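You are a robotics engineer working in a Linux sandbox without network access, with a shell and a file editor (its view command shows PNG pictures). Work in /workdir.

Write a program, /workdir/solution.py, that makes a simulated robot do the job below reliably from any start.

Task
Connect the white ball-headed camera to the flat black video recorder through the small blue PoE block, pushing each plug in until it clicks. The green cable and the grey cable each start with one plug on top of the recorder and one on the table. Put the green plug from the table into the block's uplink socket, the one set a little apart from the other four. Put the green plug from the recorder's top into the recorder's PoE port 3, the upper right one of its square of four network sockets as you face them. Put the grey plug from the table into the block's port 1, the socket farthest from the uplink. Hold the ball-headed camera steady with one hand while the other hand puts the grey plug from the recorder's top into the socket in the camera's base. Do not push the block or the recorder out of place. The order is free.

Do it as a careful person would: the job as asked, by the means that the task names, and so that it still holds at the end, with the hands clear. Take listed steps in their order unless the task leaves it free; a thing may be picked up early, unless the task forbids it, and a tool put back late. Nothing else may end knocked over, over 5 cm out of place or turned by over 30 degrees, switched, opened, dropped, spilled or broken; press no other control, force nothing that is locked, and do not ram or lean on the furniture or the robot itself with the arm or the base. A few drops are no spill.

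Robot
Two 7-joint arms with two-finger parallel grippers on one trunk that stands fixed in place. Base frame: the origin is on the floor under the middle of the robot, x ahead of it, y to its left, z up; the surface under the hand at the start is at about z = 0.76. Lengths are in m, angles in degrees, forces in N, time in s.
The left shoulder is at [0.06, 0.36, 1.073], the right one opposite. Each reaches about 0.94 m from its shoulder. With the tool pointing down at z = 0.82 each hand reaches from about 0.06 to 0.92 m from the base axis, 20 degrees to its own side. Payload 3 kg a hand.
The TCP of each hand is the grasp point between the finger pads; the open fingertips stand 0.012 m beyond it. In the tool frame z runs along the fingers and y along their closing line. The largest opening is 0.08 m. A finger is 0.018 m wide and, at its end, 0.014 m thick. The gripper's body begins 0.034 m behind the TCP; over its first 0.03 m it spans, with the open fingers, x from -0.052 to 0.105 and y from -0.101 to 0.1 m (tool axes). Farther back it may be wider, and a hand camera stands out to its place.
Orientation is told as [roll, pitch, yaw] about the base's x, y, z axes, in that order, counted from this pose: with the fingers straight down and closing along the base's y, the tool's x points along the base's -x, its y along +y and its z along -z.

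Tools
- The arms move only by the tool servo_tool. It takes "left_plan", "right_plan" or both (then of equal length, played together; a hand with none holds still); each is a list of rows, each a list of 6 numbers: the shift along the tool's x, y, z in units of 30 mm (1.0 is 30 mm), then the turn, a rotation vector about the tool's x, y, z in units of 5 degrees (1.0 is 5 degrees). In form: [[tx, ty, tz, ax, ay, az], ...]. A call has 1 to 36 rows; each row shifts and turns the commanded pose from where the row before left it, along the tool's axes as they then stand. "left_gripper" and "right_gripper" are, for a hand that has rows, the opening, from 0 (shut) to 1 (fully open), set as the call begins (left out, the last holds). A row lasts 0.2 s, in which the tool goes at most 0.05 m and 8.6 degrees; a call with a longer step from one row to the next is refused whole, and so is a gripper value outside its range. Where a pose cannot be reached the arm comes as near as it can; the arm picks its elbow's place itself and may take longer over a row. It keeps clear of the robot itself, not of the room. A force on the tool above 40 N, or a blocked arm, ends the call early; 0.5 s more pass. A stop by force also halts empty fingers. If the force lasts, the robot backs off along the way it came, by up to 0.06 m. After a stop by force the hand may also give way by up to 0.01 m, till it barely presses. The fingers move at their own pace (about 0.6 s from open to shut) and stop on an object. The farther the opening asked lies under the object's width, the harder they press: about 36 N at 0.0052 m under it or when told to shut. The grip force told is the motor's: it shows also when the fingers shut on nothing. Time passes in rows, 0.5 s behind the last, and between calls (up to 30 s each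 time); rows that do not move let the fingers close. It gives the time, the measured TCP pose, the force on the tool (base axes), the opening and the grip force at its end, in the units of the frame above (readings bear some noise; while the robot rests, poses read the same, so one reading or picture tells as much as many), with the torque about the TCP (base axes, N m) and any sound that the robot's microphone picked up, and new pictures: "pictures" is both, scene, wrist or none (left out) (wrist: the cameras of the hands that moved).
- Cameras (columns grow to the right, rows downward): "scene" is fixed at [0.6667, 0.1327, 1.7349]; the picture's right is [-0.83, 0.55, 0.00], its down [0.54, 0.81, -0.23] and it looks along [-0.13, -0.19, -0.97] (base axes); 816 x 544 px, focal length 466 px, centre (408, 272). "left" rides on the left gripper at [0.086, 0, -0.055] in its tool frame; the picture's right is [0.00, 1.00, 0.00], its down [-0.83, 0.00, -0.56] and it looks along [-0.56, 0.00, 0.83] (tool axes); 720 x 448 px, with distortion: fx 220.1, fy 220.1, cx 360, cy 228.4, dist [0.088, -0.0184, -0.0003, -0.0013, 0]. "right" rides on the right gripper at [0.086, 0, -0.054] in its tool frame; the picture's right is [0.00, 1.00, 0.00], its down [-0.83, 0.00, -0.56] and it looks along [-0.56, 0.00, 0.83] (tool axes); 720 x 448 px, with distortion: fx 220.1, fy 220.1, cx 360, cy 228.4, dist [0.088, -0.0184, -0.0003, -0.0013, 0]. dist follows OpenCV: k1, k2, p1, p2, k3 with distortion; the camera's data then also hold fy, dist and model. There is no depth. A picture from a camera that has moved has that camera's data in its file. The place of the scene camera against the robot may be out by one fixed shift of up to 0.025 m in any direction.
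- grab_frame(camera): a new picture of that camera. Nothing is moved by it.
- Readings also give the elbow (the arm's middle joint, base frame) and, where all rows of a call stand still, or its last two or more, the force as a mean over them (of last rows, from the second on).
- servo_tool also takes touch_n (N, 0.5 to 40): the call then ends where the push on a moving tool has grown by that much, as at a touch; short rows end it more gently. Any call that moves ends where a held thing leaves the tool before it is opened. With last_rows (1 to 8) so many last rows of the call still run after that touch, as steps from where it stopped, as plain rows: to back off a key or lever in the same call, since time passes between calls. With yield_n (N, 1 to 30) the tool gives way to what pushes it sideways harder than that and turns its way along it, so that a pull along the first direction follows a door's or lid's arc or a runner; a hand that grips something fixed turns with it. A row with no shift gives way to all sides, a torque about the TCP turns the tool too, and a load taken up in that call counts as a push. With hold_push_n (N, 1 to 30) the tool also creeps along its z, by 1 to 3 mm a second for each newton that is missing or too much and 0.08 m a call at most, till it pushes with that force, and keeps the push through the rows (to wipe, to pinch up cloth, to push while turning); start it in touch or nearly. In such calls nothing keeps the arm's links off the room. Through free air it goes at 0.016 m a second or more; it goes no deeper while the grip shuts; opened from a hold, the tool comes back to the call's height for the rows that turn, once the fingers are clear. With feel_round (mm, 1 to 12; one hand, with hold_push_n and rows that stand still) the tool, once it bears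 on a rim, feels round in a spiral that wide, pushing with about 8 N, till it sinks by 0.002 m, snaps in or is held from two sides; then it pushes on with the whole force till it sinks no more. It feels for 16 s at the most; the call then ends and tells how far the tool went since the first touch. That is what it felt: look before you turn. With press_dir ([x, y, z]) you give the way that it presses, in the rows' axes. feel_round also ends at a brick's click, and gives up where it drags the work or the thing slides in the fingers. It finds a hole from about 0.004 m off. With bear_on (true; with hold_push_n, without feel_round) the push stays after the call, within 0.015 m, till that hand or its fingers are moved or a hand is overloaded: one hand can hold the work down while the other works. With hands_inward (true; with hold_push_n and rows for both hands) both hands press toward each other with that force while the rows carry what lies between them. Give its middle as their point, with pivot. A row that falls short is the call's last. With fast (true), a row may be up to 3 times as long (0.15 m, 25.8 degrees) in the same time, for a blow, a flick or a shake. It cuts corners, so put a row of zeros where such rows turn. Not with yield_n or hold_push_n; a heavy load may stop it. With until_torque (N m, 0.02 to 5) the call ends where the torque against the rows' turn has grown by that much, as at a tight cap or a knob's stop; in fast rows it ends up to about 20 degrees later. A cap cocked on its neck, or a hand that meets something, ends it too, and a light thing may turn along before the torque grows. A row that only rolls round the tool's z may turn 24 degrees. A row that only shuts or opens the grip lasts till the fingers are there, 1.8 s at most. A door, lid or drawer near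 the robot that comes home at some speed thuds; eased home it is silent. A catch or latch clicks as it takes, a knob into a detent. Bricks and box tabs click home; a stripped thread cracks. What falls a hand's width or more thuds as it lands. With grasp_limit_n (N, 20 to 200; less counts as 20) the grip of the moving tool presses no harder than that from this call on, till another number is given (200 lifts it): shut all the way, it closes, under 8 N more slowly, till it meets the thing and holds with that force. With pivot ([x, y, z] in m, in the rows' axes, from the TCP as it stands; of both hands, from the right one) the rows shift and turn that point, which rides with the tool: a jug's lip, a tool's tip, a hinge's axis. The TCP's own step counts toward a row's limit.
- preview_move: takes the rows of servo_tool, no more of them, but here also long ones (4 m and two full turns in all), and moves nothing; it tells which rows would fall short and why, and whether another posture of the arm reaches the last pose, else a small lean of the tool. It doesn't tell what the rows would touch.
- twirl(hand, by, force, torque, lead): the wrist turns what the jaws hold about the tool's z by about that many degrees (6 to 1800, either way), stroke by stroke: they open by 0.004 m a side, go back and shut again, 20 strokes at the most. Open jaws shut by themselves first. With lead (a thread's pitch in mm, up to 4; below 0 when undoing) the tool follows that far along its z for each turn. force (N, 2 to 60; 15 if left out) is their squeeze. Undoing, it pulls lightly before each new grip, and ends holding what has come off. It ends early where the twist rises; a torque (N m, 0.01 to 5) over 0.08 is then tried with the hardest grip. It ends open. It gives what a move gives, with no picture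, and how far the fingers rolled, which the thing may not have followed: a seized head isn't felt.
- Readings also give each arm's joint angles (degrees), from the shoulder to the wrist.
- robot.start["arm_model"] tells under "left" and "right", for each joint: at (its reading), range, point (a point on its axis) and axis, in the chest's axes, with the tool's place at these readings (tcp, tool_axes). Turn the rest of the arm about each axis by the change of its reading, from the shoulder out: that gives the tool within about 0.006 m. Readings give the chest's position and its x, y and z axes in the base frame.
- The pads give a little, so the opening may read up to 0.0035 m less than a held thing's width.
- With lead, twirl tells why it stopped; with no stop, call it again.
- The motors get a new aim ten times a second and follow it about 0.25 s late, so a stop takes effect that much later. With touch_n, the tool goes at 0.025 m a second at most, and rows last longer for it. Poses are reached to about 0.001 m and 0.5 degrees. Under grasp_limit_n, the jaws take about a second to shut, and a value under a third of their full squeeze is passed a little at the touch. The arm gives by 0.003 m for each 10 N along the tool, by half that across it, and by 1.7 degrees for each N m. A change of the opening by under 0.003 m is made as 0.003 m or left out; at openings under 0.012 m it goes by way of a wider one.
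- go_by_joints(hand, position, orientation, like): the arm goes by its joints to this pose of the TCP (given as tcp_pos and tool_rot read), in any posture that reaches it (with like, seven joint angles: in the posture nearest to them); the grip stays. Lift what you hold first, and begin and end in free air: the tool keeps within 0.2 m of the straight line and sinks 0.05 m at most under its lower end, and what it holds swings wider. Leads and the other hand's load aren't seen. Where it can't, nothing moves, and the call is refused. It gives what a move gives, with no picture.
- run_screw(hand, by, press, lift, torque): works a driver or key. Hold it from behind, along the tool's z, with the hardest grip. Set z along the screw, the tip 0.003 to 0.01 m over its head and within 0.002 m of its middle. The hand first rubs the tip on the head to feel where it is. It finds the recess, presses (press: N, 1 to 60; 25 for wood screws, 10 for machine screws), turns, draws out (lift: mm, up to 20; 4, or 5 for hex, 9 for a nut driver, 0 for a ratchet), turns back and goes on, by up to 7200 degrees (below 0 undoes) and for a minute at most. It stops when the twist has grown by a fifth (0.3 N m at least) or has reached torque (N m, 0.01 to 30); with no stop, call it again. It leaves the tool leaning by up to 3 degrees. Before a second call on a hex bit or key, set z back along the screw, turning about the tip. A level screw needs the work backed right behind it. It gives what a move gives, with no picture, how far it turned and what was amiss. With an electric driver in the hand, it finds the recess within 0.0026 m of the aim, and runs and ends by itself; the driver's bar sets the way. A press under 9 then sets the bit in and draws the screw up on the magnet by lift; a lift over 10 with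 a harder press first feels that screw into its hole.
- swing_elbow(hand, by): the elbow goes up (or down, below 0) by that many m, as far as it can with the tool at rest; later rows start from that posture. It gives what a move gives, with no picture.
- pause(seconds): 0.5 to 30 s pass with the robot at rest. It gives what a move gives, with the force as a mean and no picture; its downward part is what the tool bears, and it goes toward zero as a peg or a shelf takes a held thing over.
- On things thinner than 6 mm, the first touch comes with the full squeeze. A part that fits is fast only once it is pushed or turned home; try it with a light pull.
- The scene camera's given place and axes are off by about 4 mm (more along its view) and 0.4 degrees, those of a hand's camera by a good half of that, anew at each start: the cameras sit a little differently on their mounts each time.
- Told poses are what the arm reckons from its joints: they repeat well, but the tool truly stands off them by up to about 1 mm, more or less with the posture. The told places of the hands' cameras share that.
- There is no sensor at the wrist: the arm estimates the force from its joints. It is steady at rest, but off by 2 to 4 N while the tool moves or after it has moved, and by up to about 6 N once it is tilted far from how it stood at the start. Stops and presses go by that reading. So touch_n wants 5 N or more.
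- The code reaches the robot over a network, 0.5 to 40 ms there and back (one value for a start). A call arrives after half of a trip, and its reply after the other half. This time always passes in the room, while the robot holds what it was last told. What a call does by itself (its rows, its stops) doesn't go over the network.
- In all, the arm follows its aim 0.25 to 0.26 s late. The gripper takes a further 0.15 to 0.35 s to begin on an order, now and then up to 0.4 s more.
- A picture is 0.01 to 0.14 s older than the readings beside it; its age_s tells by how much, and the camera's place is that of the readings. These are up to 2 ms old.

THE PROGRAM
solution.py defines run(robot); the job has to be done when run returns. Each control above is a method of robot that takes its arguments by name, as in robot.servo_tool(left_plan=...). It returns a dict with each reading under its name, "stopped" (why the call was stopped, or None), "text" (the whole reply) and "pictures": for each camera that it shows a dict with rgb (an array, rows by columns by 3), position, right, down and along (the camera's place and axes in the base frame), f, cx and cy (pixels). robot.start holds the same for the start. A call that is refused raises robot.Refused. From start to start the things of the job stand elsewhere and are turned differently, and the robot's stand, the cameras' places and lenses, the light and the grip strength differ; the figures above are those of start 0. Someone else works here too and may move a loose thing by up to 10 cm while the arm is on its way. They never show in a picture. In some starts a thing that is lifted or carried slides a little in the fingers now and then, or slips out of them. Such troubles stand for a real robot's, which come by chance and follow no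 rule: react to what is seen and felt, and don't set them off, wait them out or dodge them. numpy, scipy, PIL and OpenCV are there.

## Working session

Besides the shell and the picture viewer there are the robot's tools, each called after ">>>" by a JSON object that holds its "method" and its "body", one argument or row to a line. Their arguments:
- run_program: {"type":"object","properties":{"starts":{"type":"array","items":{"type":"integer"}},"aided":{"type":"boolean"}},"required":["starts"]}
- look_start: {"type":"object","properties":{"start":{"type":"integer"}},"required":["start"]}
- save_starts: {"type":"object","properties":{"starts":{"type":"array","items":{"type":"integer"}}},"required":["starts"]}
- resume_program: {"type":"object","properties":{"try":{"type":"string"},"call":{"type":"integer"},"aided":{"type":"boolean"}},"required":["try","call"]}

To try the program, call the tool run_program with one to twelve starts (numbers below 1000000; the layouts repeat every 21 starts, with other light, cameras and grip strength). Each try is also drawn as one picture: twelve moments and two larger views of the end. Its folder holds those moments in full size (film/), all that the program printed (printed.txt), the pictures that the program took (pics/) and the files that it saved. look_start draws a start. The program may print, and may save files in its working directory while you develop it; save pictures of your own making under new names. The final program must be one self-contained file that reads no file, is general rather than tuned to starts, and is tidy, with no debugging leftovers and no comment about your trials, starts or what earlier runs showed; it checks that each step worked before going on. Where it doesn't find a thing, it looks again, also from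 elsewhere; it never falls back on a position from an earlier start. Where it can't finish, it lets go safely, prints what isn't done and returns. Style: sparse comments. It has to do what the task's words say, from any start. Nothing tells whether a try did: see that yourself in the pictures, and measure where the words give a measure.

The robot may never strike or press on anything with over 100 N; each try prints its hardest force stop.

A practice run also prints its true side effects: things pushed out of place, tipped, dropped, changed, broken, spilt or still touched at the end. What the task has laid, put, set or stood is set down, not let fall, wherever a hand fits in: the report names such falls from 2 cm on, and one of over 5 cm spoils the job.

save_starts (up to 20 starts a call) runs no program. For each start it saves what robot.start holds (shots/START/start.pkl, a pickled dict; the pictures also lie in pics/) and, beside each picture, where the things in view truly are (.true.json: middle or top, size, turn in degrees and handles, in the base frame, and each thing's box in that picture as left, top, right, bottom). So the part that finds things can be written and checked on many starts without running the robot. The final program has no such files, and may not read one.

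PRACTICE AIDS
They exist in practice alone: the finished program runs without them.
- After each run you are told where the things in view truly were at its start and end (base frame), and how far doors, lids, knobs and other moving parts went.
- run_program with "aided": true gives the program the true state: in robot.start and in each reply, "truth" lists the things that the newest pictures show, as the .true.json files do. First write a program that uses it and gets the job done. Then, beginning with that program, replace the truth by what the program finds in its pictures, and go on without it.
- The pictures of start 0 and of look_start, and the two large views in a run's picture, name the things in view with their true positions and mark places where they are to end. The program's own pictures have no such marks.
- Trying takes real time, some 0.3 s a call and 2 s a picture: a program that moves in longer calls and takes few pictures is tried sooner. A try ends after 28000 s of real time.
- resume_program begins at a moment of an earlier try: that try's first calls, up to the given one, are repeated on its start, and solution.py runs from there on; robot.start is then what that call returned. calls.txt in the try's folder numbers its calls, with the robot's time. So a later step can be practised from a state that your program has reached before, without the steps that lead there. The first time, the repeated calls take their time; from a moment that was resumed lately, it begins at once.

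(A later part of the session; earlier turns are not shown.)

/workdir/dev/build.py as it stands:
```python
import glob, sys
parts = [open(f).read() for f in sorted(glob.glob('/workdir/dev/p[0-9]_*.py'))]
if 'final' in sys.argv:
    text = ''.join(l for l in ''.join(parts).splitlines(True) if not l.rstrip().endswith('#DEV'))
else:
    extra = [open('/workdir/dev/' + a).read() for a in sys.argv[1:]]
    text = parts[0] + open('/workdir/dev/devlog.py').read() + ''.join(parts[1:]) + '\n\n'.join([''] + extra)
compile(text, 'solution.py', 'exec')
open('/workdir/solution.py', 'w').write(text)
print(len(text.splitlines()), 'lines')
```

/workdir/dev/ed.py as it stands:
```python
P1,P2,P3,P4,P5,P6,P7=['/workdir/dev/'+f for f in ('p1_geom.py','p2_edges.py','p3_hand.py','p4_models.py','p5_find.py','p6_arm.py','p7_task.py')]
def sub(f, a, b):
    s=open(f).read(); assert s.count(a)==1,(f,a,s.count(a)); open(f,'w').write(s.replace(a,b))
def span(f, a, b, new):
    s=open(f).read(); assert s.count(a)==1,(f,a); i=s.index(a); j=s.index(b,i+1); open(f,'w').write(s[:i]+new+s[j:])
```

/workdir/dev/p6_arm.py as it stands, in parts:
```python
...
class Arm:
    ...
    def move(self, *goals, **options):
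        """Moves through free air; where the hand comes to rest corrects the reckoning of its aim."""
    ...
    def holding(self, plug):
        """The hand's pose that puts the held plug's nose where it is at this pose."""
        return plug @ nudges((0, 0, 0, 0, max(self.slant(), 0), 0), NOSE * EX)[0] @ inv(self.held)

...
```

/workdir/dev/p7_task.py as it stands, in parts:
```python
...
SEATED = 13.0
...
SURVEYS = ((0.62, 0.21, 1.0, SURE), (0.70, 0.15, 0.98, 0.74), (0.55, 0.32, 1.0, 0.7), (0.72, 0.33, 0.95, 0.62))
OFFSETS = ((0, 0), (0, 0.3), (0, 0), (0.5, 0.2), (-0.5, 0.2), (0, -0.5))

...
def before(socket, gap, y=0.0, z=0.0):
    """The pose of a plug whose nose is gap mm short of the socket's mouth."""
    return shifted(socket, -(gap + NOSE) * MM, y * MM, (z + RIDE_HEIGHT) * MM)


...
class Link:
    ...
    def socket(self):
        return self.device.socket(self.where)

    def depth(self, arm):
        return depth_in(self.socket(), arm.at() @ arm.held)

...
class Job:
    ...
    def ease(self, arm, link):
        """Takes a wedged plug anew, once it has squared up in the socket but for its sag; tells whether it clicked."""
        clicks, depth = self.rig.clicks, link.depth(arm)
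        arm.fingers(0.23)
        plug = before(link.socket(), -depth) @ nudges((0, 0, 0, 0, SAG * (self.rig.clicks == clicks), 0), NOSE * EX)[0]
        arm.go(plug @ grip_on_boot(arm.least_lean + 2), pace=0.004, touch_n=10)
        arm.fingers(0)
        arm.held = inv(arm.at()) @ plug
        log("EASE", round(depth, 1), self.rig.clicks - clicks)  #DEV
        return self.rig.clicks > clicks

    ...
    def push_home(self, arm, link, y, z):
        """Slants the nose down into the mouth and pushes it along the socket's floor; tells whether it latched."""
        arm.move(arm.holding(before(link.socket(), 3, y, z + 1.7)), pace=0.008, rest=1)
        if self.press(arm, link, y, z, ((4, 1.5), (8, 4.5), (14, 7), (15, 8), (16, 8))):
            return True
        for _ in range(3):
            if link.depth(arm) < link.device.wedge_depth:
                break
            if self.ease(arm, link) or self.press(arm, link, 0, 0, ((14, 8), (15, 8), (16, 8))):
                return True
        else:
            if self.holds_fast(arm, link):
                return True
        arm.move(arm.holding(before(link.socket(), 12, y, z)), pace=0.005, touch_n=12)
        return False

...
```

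View /workdir/runs/039_start127/film.png

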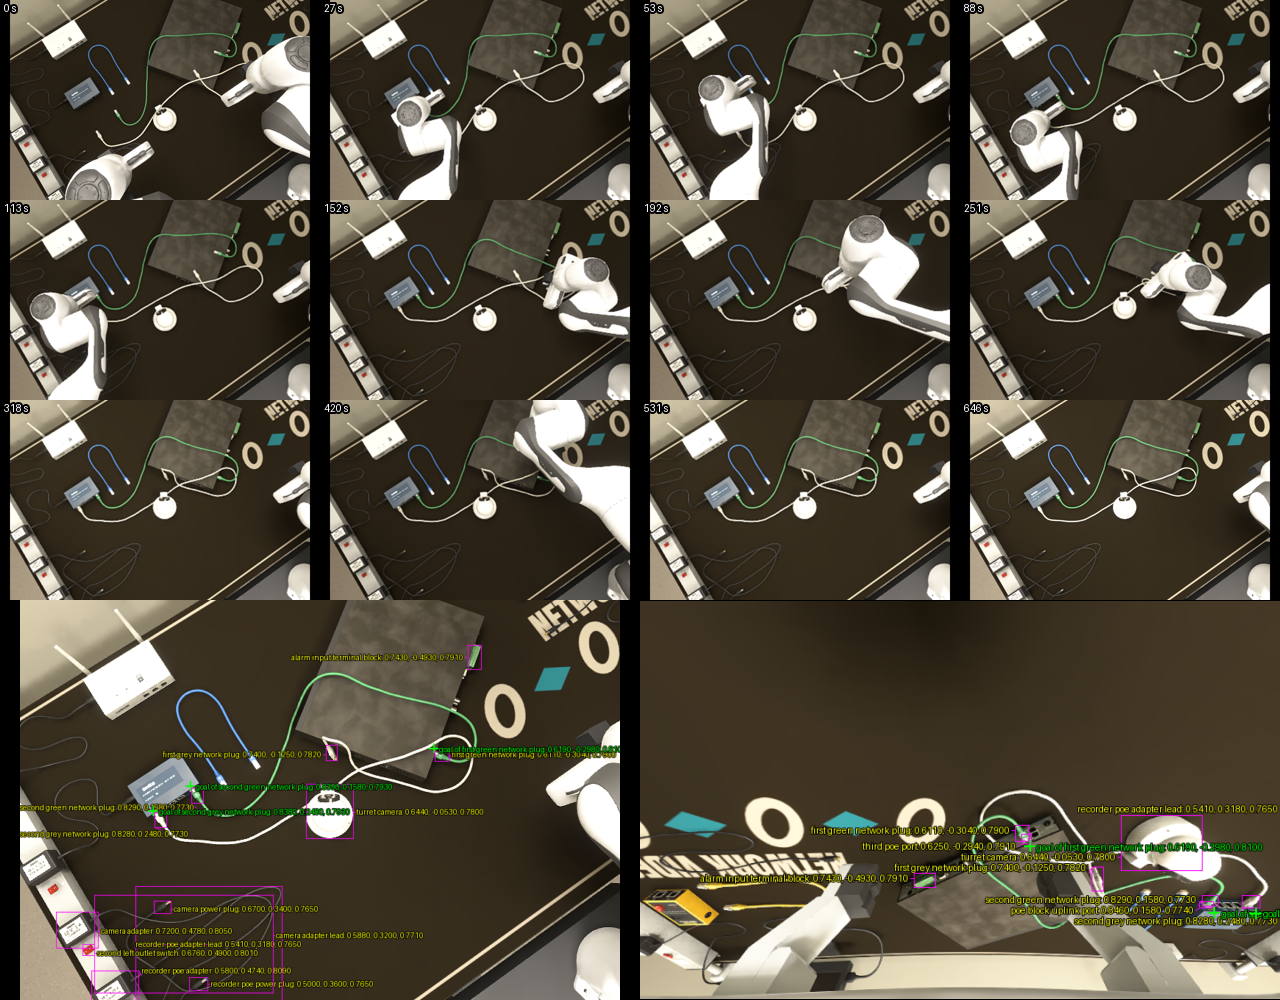

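```bash
cd /workdir; n=$(grep -n "connect the grey plug from the recorder" runs/039_start138/log.txt | head -1 | cut -d: -f1); sed -n "$((n+22)),$((n+125))p" runs/039_start138/log.txt | cut -c1-150 | grep -v "^track\|^centre"
```

```text
PIC 39 right [('first grey plug', [611, -4, 806], 0, 107), ('camera port', [665, 20, 771], 0, 90)]
held [ 1.25 -0.06 -3.2 -0.03 17.83 0.01] nose [ 0.17 -0.07 3.68] 0.73 0.8
go right 242.8 [605.8 45.53 817.4 -0.16 15. -0.09] err [-0.4 -1.53 0.1 ] 0.5 F [-2.8 2.2 -0.6] 0.0122 37.8    
PIC 40 right [('first grey plug', [611, 44, 804], 0, 102), ('camera port', [665, 20, 771], 0, 90)]
held [ 0.01 -0.01 -0.01 -0.02 0.08 0. ] nose [ 0.01 -0.02 0.02] 0.79 0.8
grip 15 12.3 4.6 3.1 5.2
STRAIGHTEN 2.7 24 0.0
go right 245.8 [590.48 19.7 790.12 0.09 24. -0. ] err [-0.18 -1.3 0.28] 0.2 F [-2.5 1.7 0.4] 0.0122 38.3    
go right 249.8 [590.48 19.7 762.12 0.09 24. -0. ] err [ 2.42 -0.4 15.38] 0.6 F [-3.1 -5.5 27.8] 0.0122 38.2    
go right 251.7 [590.48 19.7 791.12 0.09 24. -0. ] err [ 0.22 -1.4 0.18] 0.1 F [-3. 0.4 1.5] 0.0122 37.6    
PIC 41 right [('first grey plug', [598, 18, 779], 0, 95), ('camera port', [665, 20, 771], 0, 90)]
held [-0.13 0. 1.49 0.02 6.08 -0. ] nose [-0.26 0.01 3.87] 0.74 1.0
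go right 253.9 [603.26 -5.27 821.52 0.29 17.79 -0.15] err [-0.16 -1.53 0.48] 0.2 F [-2.9 0.1 -0.5] 0.0122 38.1    
PIC 42 right [('first grey plug', [609, -7, 809], 0, 89), ('camera port', [665, 20, 771], 0, 90)]
held [-0. 0.01 -0.1 0.02 0.29 -0. ] nose [-0. 0.01 0.02] 0.68 1.0
go right 256.3 [603.26 44.73 821.63 0.28 17.5 -0.15] err [ 0.14 -1.53 0.27] 0.4 F [-2.6 -0.3 -2.3] 0.0122 37.8    
PIC 43 right [('first grey plug', [609, 43, 809], 0, 89), ('camera port', [665, 20, 771], 0, 90)]
held [-0. -0.02 -0.03 0. 0.09 0. ] nose [-0. -0.02 0.01] 0.66 0.87
grip 15 -2.5 3.3 -0.4 9.8
go right 258.6 [612.95 19.69 784.97 0.28 17.35 -0.1 ] err [ 0.25 -1.49 -0.27] 0.3 F [-0.8 1.6 -2.5] 0.0122 38.2    
PIC 44 right [('first grey plug', [619, 18, 772], 0, 89), ('camera port', [665, 20, 771], 0, 90)]
held [ 0.18 0.02 1.61 0. -4.27 0. ] nose [ 0.11 0.02 -0.06] 0.67 0.82
grip 15 -6.8 2.9 -3.0 7.3
FAKE 7
go right 260.3 [619.56 19.87 779.47 0.3 28.6 -0.15] err [0.04 0.13 0.83] 0.2 F [-1.3 -0.1 1. ] 0.0122 38.4    
go right 262.0 [626.55 19.88 777.74 0.3 28.6 -0.15] err [-0.25 0.02 1.06] 0.3 F [-3.1 0.1 0.8] 0.0122 38.5    
PUSH 4 nose [ 3.73 -0.1 -0.2 ] reached 3.7 lag 0.3 shoved 0.0 F [-3.1 0.11 0.79] 0
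go right 263.5 [630.55 19.89 777.73 0.3 28.6 -0.15] err [-1.95 0.41 0.87] 0.2 F [-5.8 1.3 2.1] 0.0122 37.7    
PUSH 8 nose [ 6.02 0.33 -0.45] reached 6.0 lag 2.0 shoved 0.0 F [-5.8 1.31 2.08] 0
go right 265.2 [636.55 19.9 777.7 0.3 28.6 -0.15] err [-1.55 0.3 0.9 ] 0.3 F [-7. 2.8 1.3] 0.0122 38.4    
PUSH 14 nose [12.43 0.16 -0.37] reached 12.4 lag 1.6 shoved 0.0 F [-7. 2.81 1.28] 0
go right 266.4 [637.55 19.91 777.7 0.3 28.6 -0.15] err [-1.75 0.19 0.9 ] 0.2 F [-7.8 3.2 -0.4] 0.0122 37.5    
PUSH 15 nose [13.22 0.12 -0.42] reached 13.2 lag 1.8 shoved 0.0 F [-7.79 3.22 -0.43] 0
go right 267.5 [638.55 19.91 777.7 0.3 28.6 -0.15] err [-1.95 0.19 0.9 ] 0.2 F [-8.2 2.7 1.4] 0.0122 38.0    
PUSH 16 nose [14.03 0.12 -0.36] reached 14.0 lag 2.0 shoved 0.0 F [-8.2 2.72 1.37] 0
go right 269.6 [638.57 19.91 777.69 0.3 28.58 -0.1 ] err [-2.07 0.09 0.91] 0.2 F [-4.1 2.7 -0.6] 0.0182 0.0    
go right 270.6 [639.41 19.94 778.75 0.12 20.79 -0.01] err [-0.31 -0.04 -0.05] 0.3 F [-2.4 -0.3 0. ] 0.0182 0.1    
go right 272.3 [639.38 19.92 778.77 0.07 20.78 -0.01] err [-0.38 0.08 0.03] 0.3 F [-2.1 -0.3 -0.2] 0.0124 38.1    
EASE 14.0 0
go right 273.6 [639.64 20. 780.95 0.2 17. -0.09] err [-0.74 -0.1 -0.45] 0.1 F [-1.7 0.3 -2.1] 0.0124 37.6    
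PUSH 14 nose [13.24 -0.05 -1.71] reached 13.2 lag 0.8 shoved 0.0 F [-1.69 0.3 -2.11] 0
go right 274.8 [640.64 20. 780.95 0.2 17. -0.09] err [-1.04 0.1 -0.35] 0.1 F [-3.6 1. -2.7] 0.0124 38.0    
PUSH 15 nose [13.94 0.15 -1.61] reached 13.9 lag 1.1 shoved 0.0 F [-3.59 1.01 -2.71] 0
go right 275.9 [641.64 20.01 780.95 0.2 17. -0.09] err [-0.54 -0.01 -0.35] 0.1 F [-3.2 0.4 -2.7] 0.0124 38.3    
PUSH 16 nose [15.44 0.05 -1.6 ] reached 15.4 lag 0.6 shoved 0.0 F [-3.19 0.41 -2.71] 0
go right 277.4 [641.63 20.03 780.97 0.18 16.98 -0.04] err [-0.13 0.17 0.63] 0.1 F [-2.8 -1.3 1.4] 0.0184 0.1    
go right 278.1 [640.81 19.94 778.74 0.12 20.79 -0.01] err [ 0.09 -0.64 -0.14] 0.3 F [-2.5 -0.3 1.2] 0.0184 0.0    
go right 279.7 [640.85 19.92 778.74 0.07 20.78 -0.01] err [-0.05 -0.52 -0.24] 0.3 F [-2.8 0.2 1.2] 0.0124 37.8    
EASE 15.4 0
go right 281.0 [640.02 19.4 780.63 0.3 17. -0.19] err [-0.12 -0.1 -0.33] 0.3 F [-2.6 1.8 -3.5] 0.0124 38.3    
PUSH 14 nose [13.86 0.02 -1.58] reached 13.9 lag 0.1 shoved 0.0 F [-2.58 1.81 -3.51] 0
go right 282.1 [641.02 19.4 780.63 0.3 17. -0.19] err [-0.22 0.1 -0.13] 0.3 F [-4.9 1.3 -3.4] 0.0124 38.2    
PUSH 15 nose [14.74 0.22 -1.43] reached 14.7 lag 0.3 shoved 0.0 F [-4.89 1.31 -3.42] 0
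go right 283.2 [642.02 19.4 780.62 0.3 17. -0.19] err [ 0.28 0.1 -0.42] 0.2 F [-3.3 1.4 -1.8] 0.0124 37.8    
PUSH 16 nose [16.26 0.16 -1.67] reached 16.3 lag -0.3 shoved 0.0 F [-3.29 1.41 -1.81] 0
go right 285.0 [642.03 19.43 780.66 0.28 16.98 -0.18] err [ 0.17 -0.03 0.64] 0.2 F [-2.9 1.2 -0.1] 0.0184 0.1    
go right 285.7 [641.64 19.94 778.74 0.12 20.79 -0.01] err [0.36 0.06 0.86] 0.4 F [-1.6 1.8 -0.5] 0.0184 0.0    
go right 287.4 [641.67 19.92 778.77 0.07 20.78 -0.01] err [-0.07 0.08 0.53] 0.3 F [-3.2 1.1 0.2] 0.0124 38.5    
EASE 16.3 0
go right 288.8 [640.05 20. 781.43 0.3 16.7 0.11] err [ 0.35 -0.1 -0.53] 0.1 F [-1.8 0.6 -1.8] 0.0124 38.2    
PUSH 14 nose [14.35 -0.13 -1.73] reached 14.4 lag -0.4 shoved 0.0 F [-1.79 0.6 -1.81] 0
go right 289.9 [641.05 20. 781.43 0.3 16.7 0.11] err [-0.65 0. -0.43] 0.1 F [-3.1 0.6 -2.1] 0.0124 38.1    
PUSH 15 nose [14.35 -0.03 -1.63] reached 14.4 lag 0.6 shoved 0.0 F [-3.09 0.61 -2.11] 0
go right 291.0 [642.05 20. 781.43 0.3 16.7 0.11] err [-0.75 -0.1 -0.23] 0.1 F [-5. 0.6 -3.5] 0.0124 38.4    
PUSH 16 nose [15.25 -0.08 -1.43] reached 15.3 lag 0.7 shoved 0.0 F [-4.99 0.61 -3.52] 0
go right 292.7 [632.05 19.98 781.46 0.3 16.7 0.11] err [ 0.45 -0.08 0.24] 0.2 F [-4.4 -1.3 -0.4] 0.0124 37.9    
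PULL 6.5
go right 294.5 [614.05 19.95 781.53 0.3 16.7 0.11] err [0.55 0.45 0.37] 0.1 F [-2.4 -1.2 -0.1] 0.0124 38.5    
go right 296.4 [604.24 -5.07 819.57 0.3 16.7 0.11] err [-0.74 -0.23 0.13] 0.2 F [-1.1 0.3 0.3] 0.0124 38.3    
PIC 45 right [('first grey plug', [608, -5, 810], 0, 87), ('camera port', [665, 19, 771], 0, 90)]
held [ 0.16 -0.15 1.36 -0.02 -4.86 -0. ] nose [ 0.08 -0.16 -0.55] 0.69 0.91
go right 298.8 [603.17 45.07 817.51 0.33 21.56 0.1 ] err [-0.37 -0.07 0.69] 0.2 F [-2.5 -1.1 -0.3] 0.0124 37.7    
PIC 46 right [('first grey plug', [608, 45, 808], 0, 92), ('camera port', [665, 19, 771], 0, 90)]
held [ 0.05 -0.03 -1.19 -0.01 3.19 0. ] nose [ 0.01 -0.03 0.06] 0.69 1.0
grip 15 -3.6 4.3 -3.5 6.2
go right 301.1 [614.26 19.21 781.41 0.72 18.45 0.09] err [-0.46 0.09 0.09] 0.3 F [-1.1 1.2 2. ] 0.0124 38.3    
PIC 47 right [('first grey plug', [619, 19, 771], 0, 89), ('camera port', [665, 19, 771], 0, 90)]
held [ 0.04 0. 1.17 -0. -3.06 -0. ] nose [ 0.01 0. -0.03] 0.69 0.91
grip 15 -6.6 4.2 -5.3 5.2
go right 302.6 [621.7 19.1 781.63 0.74 21.39 0.05] err [-0.1 0. -0.03] 0.1 F [-1.6 0.6 1.3] 0.0124 38.0    
go right 304.3 [628.69 19.16 779.9 0.74 21.39 0.05] err [ 0.21 -0.26 -0.1 ] 0.2 F [-1.3 3.1 -0.9] 0.0124 38.6    
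PUSH 4 nose [ 4.2 -0.32 -1. ] reached 4.2 lag -0.2 shoved 0.0 F [-1.27 3.11 -0.9 ] 0
go right 305.8 [632.69 19.19 779.88 0.74 21.39 0.05] err [-1.99 0.21 0.12] 0.1 F [-6.4 3. 0.3] 0.0124 38.3    
PUSH 8 nose [ 5.99 0.27 -0.84] reached 6.0 lag 2.0 shoved 0.0 F [-6.38 3.06 0.28] 0
go right 307.6 [638.69 19.24 779.86 0.74 21.39 0.05] err [ 0.21 -0.34 -0.66] 0.2 F [-3.3 2.3 -2. ] 0.0124 38.2    
PUSH 14 nose [14.19 -0.44 -1.61] reached 14.2 lag -0.2 shoved 0.0 F [-3.27 2.33 -2.01] 0
go right 308.7 [639.69 19.25 779.85 0.74 21.39 0.05] err [-0.29 0.35 -0.45] 0.2 F [-3. 1.1 -2.4] 0.0124 38.1    
PUSH 15 nose [14.7 0.29 -1.4 ] reached 14.7 lag 0.3 shoved 0.0 F [-2.98 1.13 -2.41] 0
go right 309.8 [640.69 19.26 779.85 0.74 21.39 0.05] err [-0.39 0.04 -0.25] 0.1 F [-3.2 2.1 -2.3] 0.0124 37.7    
PUSH 16 nose [15.59 0.04 -1.2 ] reached 15.6 lag 0.4 shoved 0.0 F [-3.17 2.13 -2.31] 0
go right 311.5 [640.71 19.27 779.86 0.79 21.36 0.03] err [-0.21 0.03 0.24] 0.1 F [-1.1 3.5 -0.4] 0.0184 0.0    
go right 312.3 [640.59 19.04 778.87 0.52 20.75 -0.05] err [ 0.01 0.46 -0.07] 0.4 F [-0.4 3.4 -0.9] 0.0184 0.0    
go right 314.0 [640.58 19.07 778.84 0.47 20.76 -0.05] err [ 0.02 0.43 -0.04] 0.4 F [-0.6 2.9 -0.8] 0.0124 38.1    
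EASE 15.6 0
go right 315.3 [639.68 19.49 780.93 0.79 16.9 -0.28] err [ 0.12 -0.09 -0.13] 0.1 F [-0.6 1.1 -2. ] 0.0124 37.9    
PUSH 14 nose [14.1 -0.12 -1.38] reached 14.1 lag -0.1 shoved 0.0 F [-0.58 1.11 -2. ] 0
go right 316.4 [640.68 19.5 780.93 0.79 16.9 -0.28] err [-0.08 -0. -0.43] 0.2 F [-2.8 1.4 -0.4] 0.0124 38.4    
```

```bash
cd /workdir; python3 - <<'E'
exec(open('/workdir/dev/ed.py').read())
sub(P7, 'clicks, depth = self.rig.clicks, link.depth(arm)', 'clicks, depth = self.rig.clicks, min(link.depth(arm), SEATED)')
sub(P7, '((4, 1.5), (8, 4.5), (14, 7), (15, 8), (16, 8))', 'STEPS')
sub(P7, '((14, 8), (15, 8), (16, 8))', 'STEPS[2:]')
sub(P7, 'OFFSETS = (', 'STEPS = ((4, 1.5), (8, 4.5), (14, 7), (15, 8), (16, 8), (17, 8), (18, 8))\nOFFSETS = (')
sub(P7, 'arm.move(arm.holding(before(link.socket(), 12, y, z)), pace=0.005, touch_n=12)', 'arm.move(arm.holding(before(link.socket(), 12, y, z + 1.7)), pace=0.004)')
E
python3 dev/build.py; sed -n '/def push_home/,/def connect/p' dev/p7_task.py
```

```text
1280 lines
    def push_home(self, arm, link, y, z):
        """Slants the nose down into the mouth and pushes it along the socket's floor; tells whether it latched."""
        arm.move(arm.holding(before(link.socket(), 3, y, z + 1.7)), pace=0.008, rest=1)
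        if self.press(arm, link, y, z, STEPS):
            return True
        for _ in range(3):
            if link.depth(arm) < link.device.wedge_depth:
                break
            if self.ease(arm, link) or self.press(arm, link, 0, 0, STEPS[2:]):
                return True
        else:
            if self.holds_fast(arm, link):
                return True
        arm.move(arm.holding(before(link.socket(), 12, y, z + 1.7)), pace=0.004)
        return False

    def connect(self, link):
```

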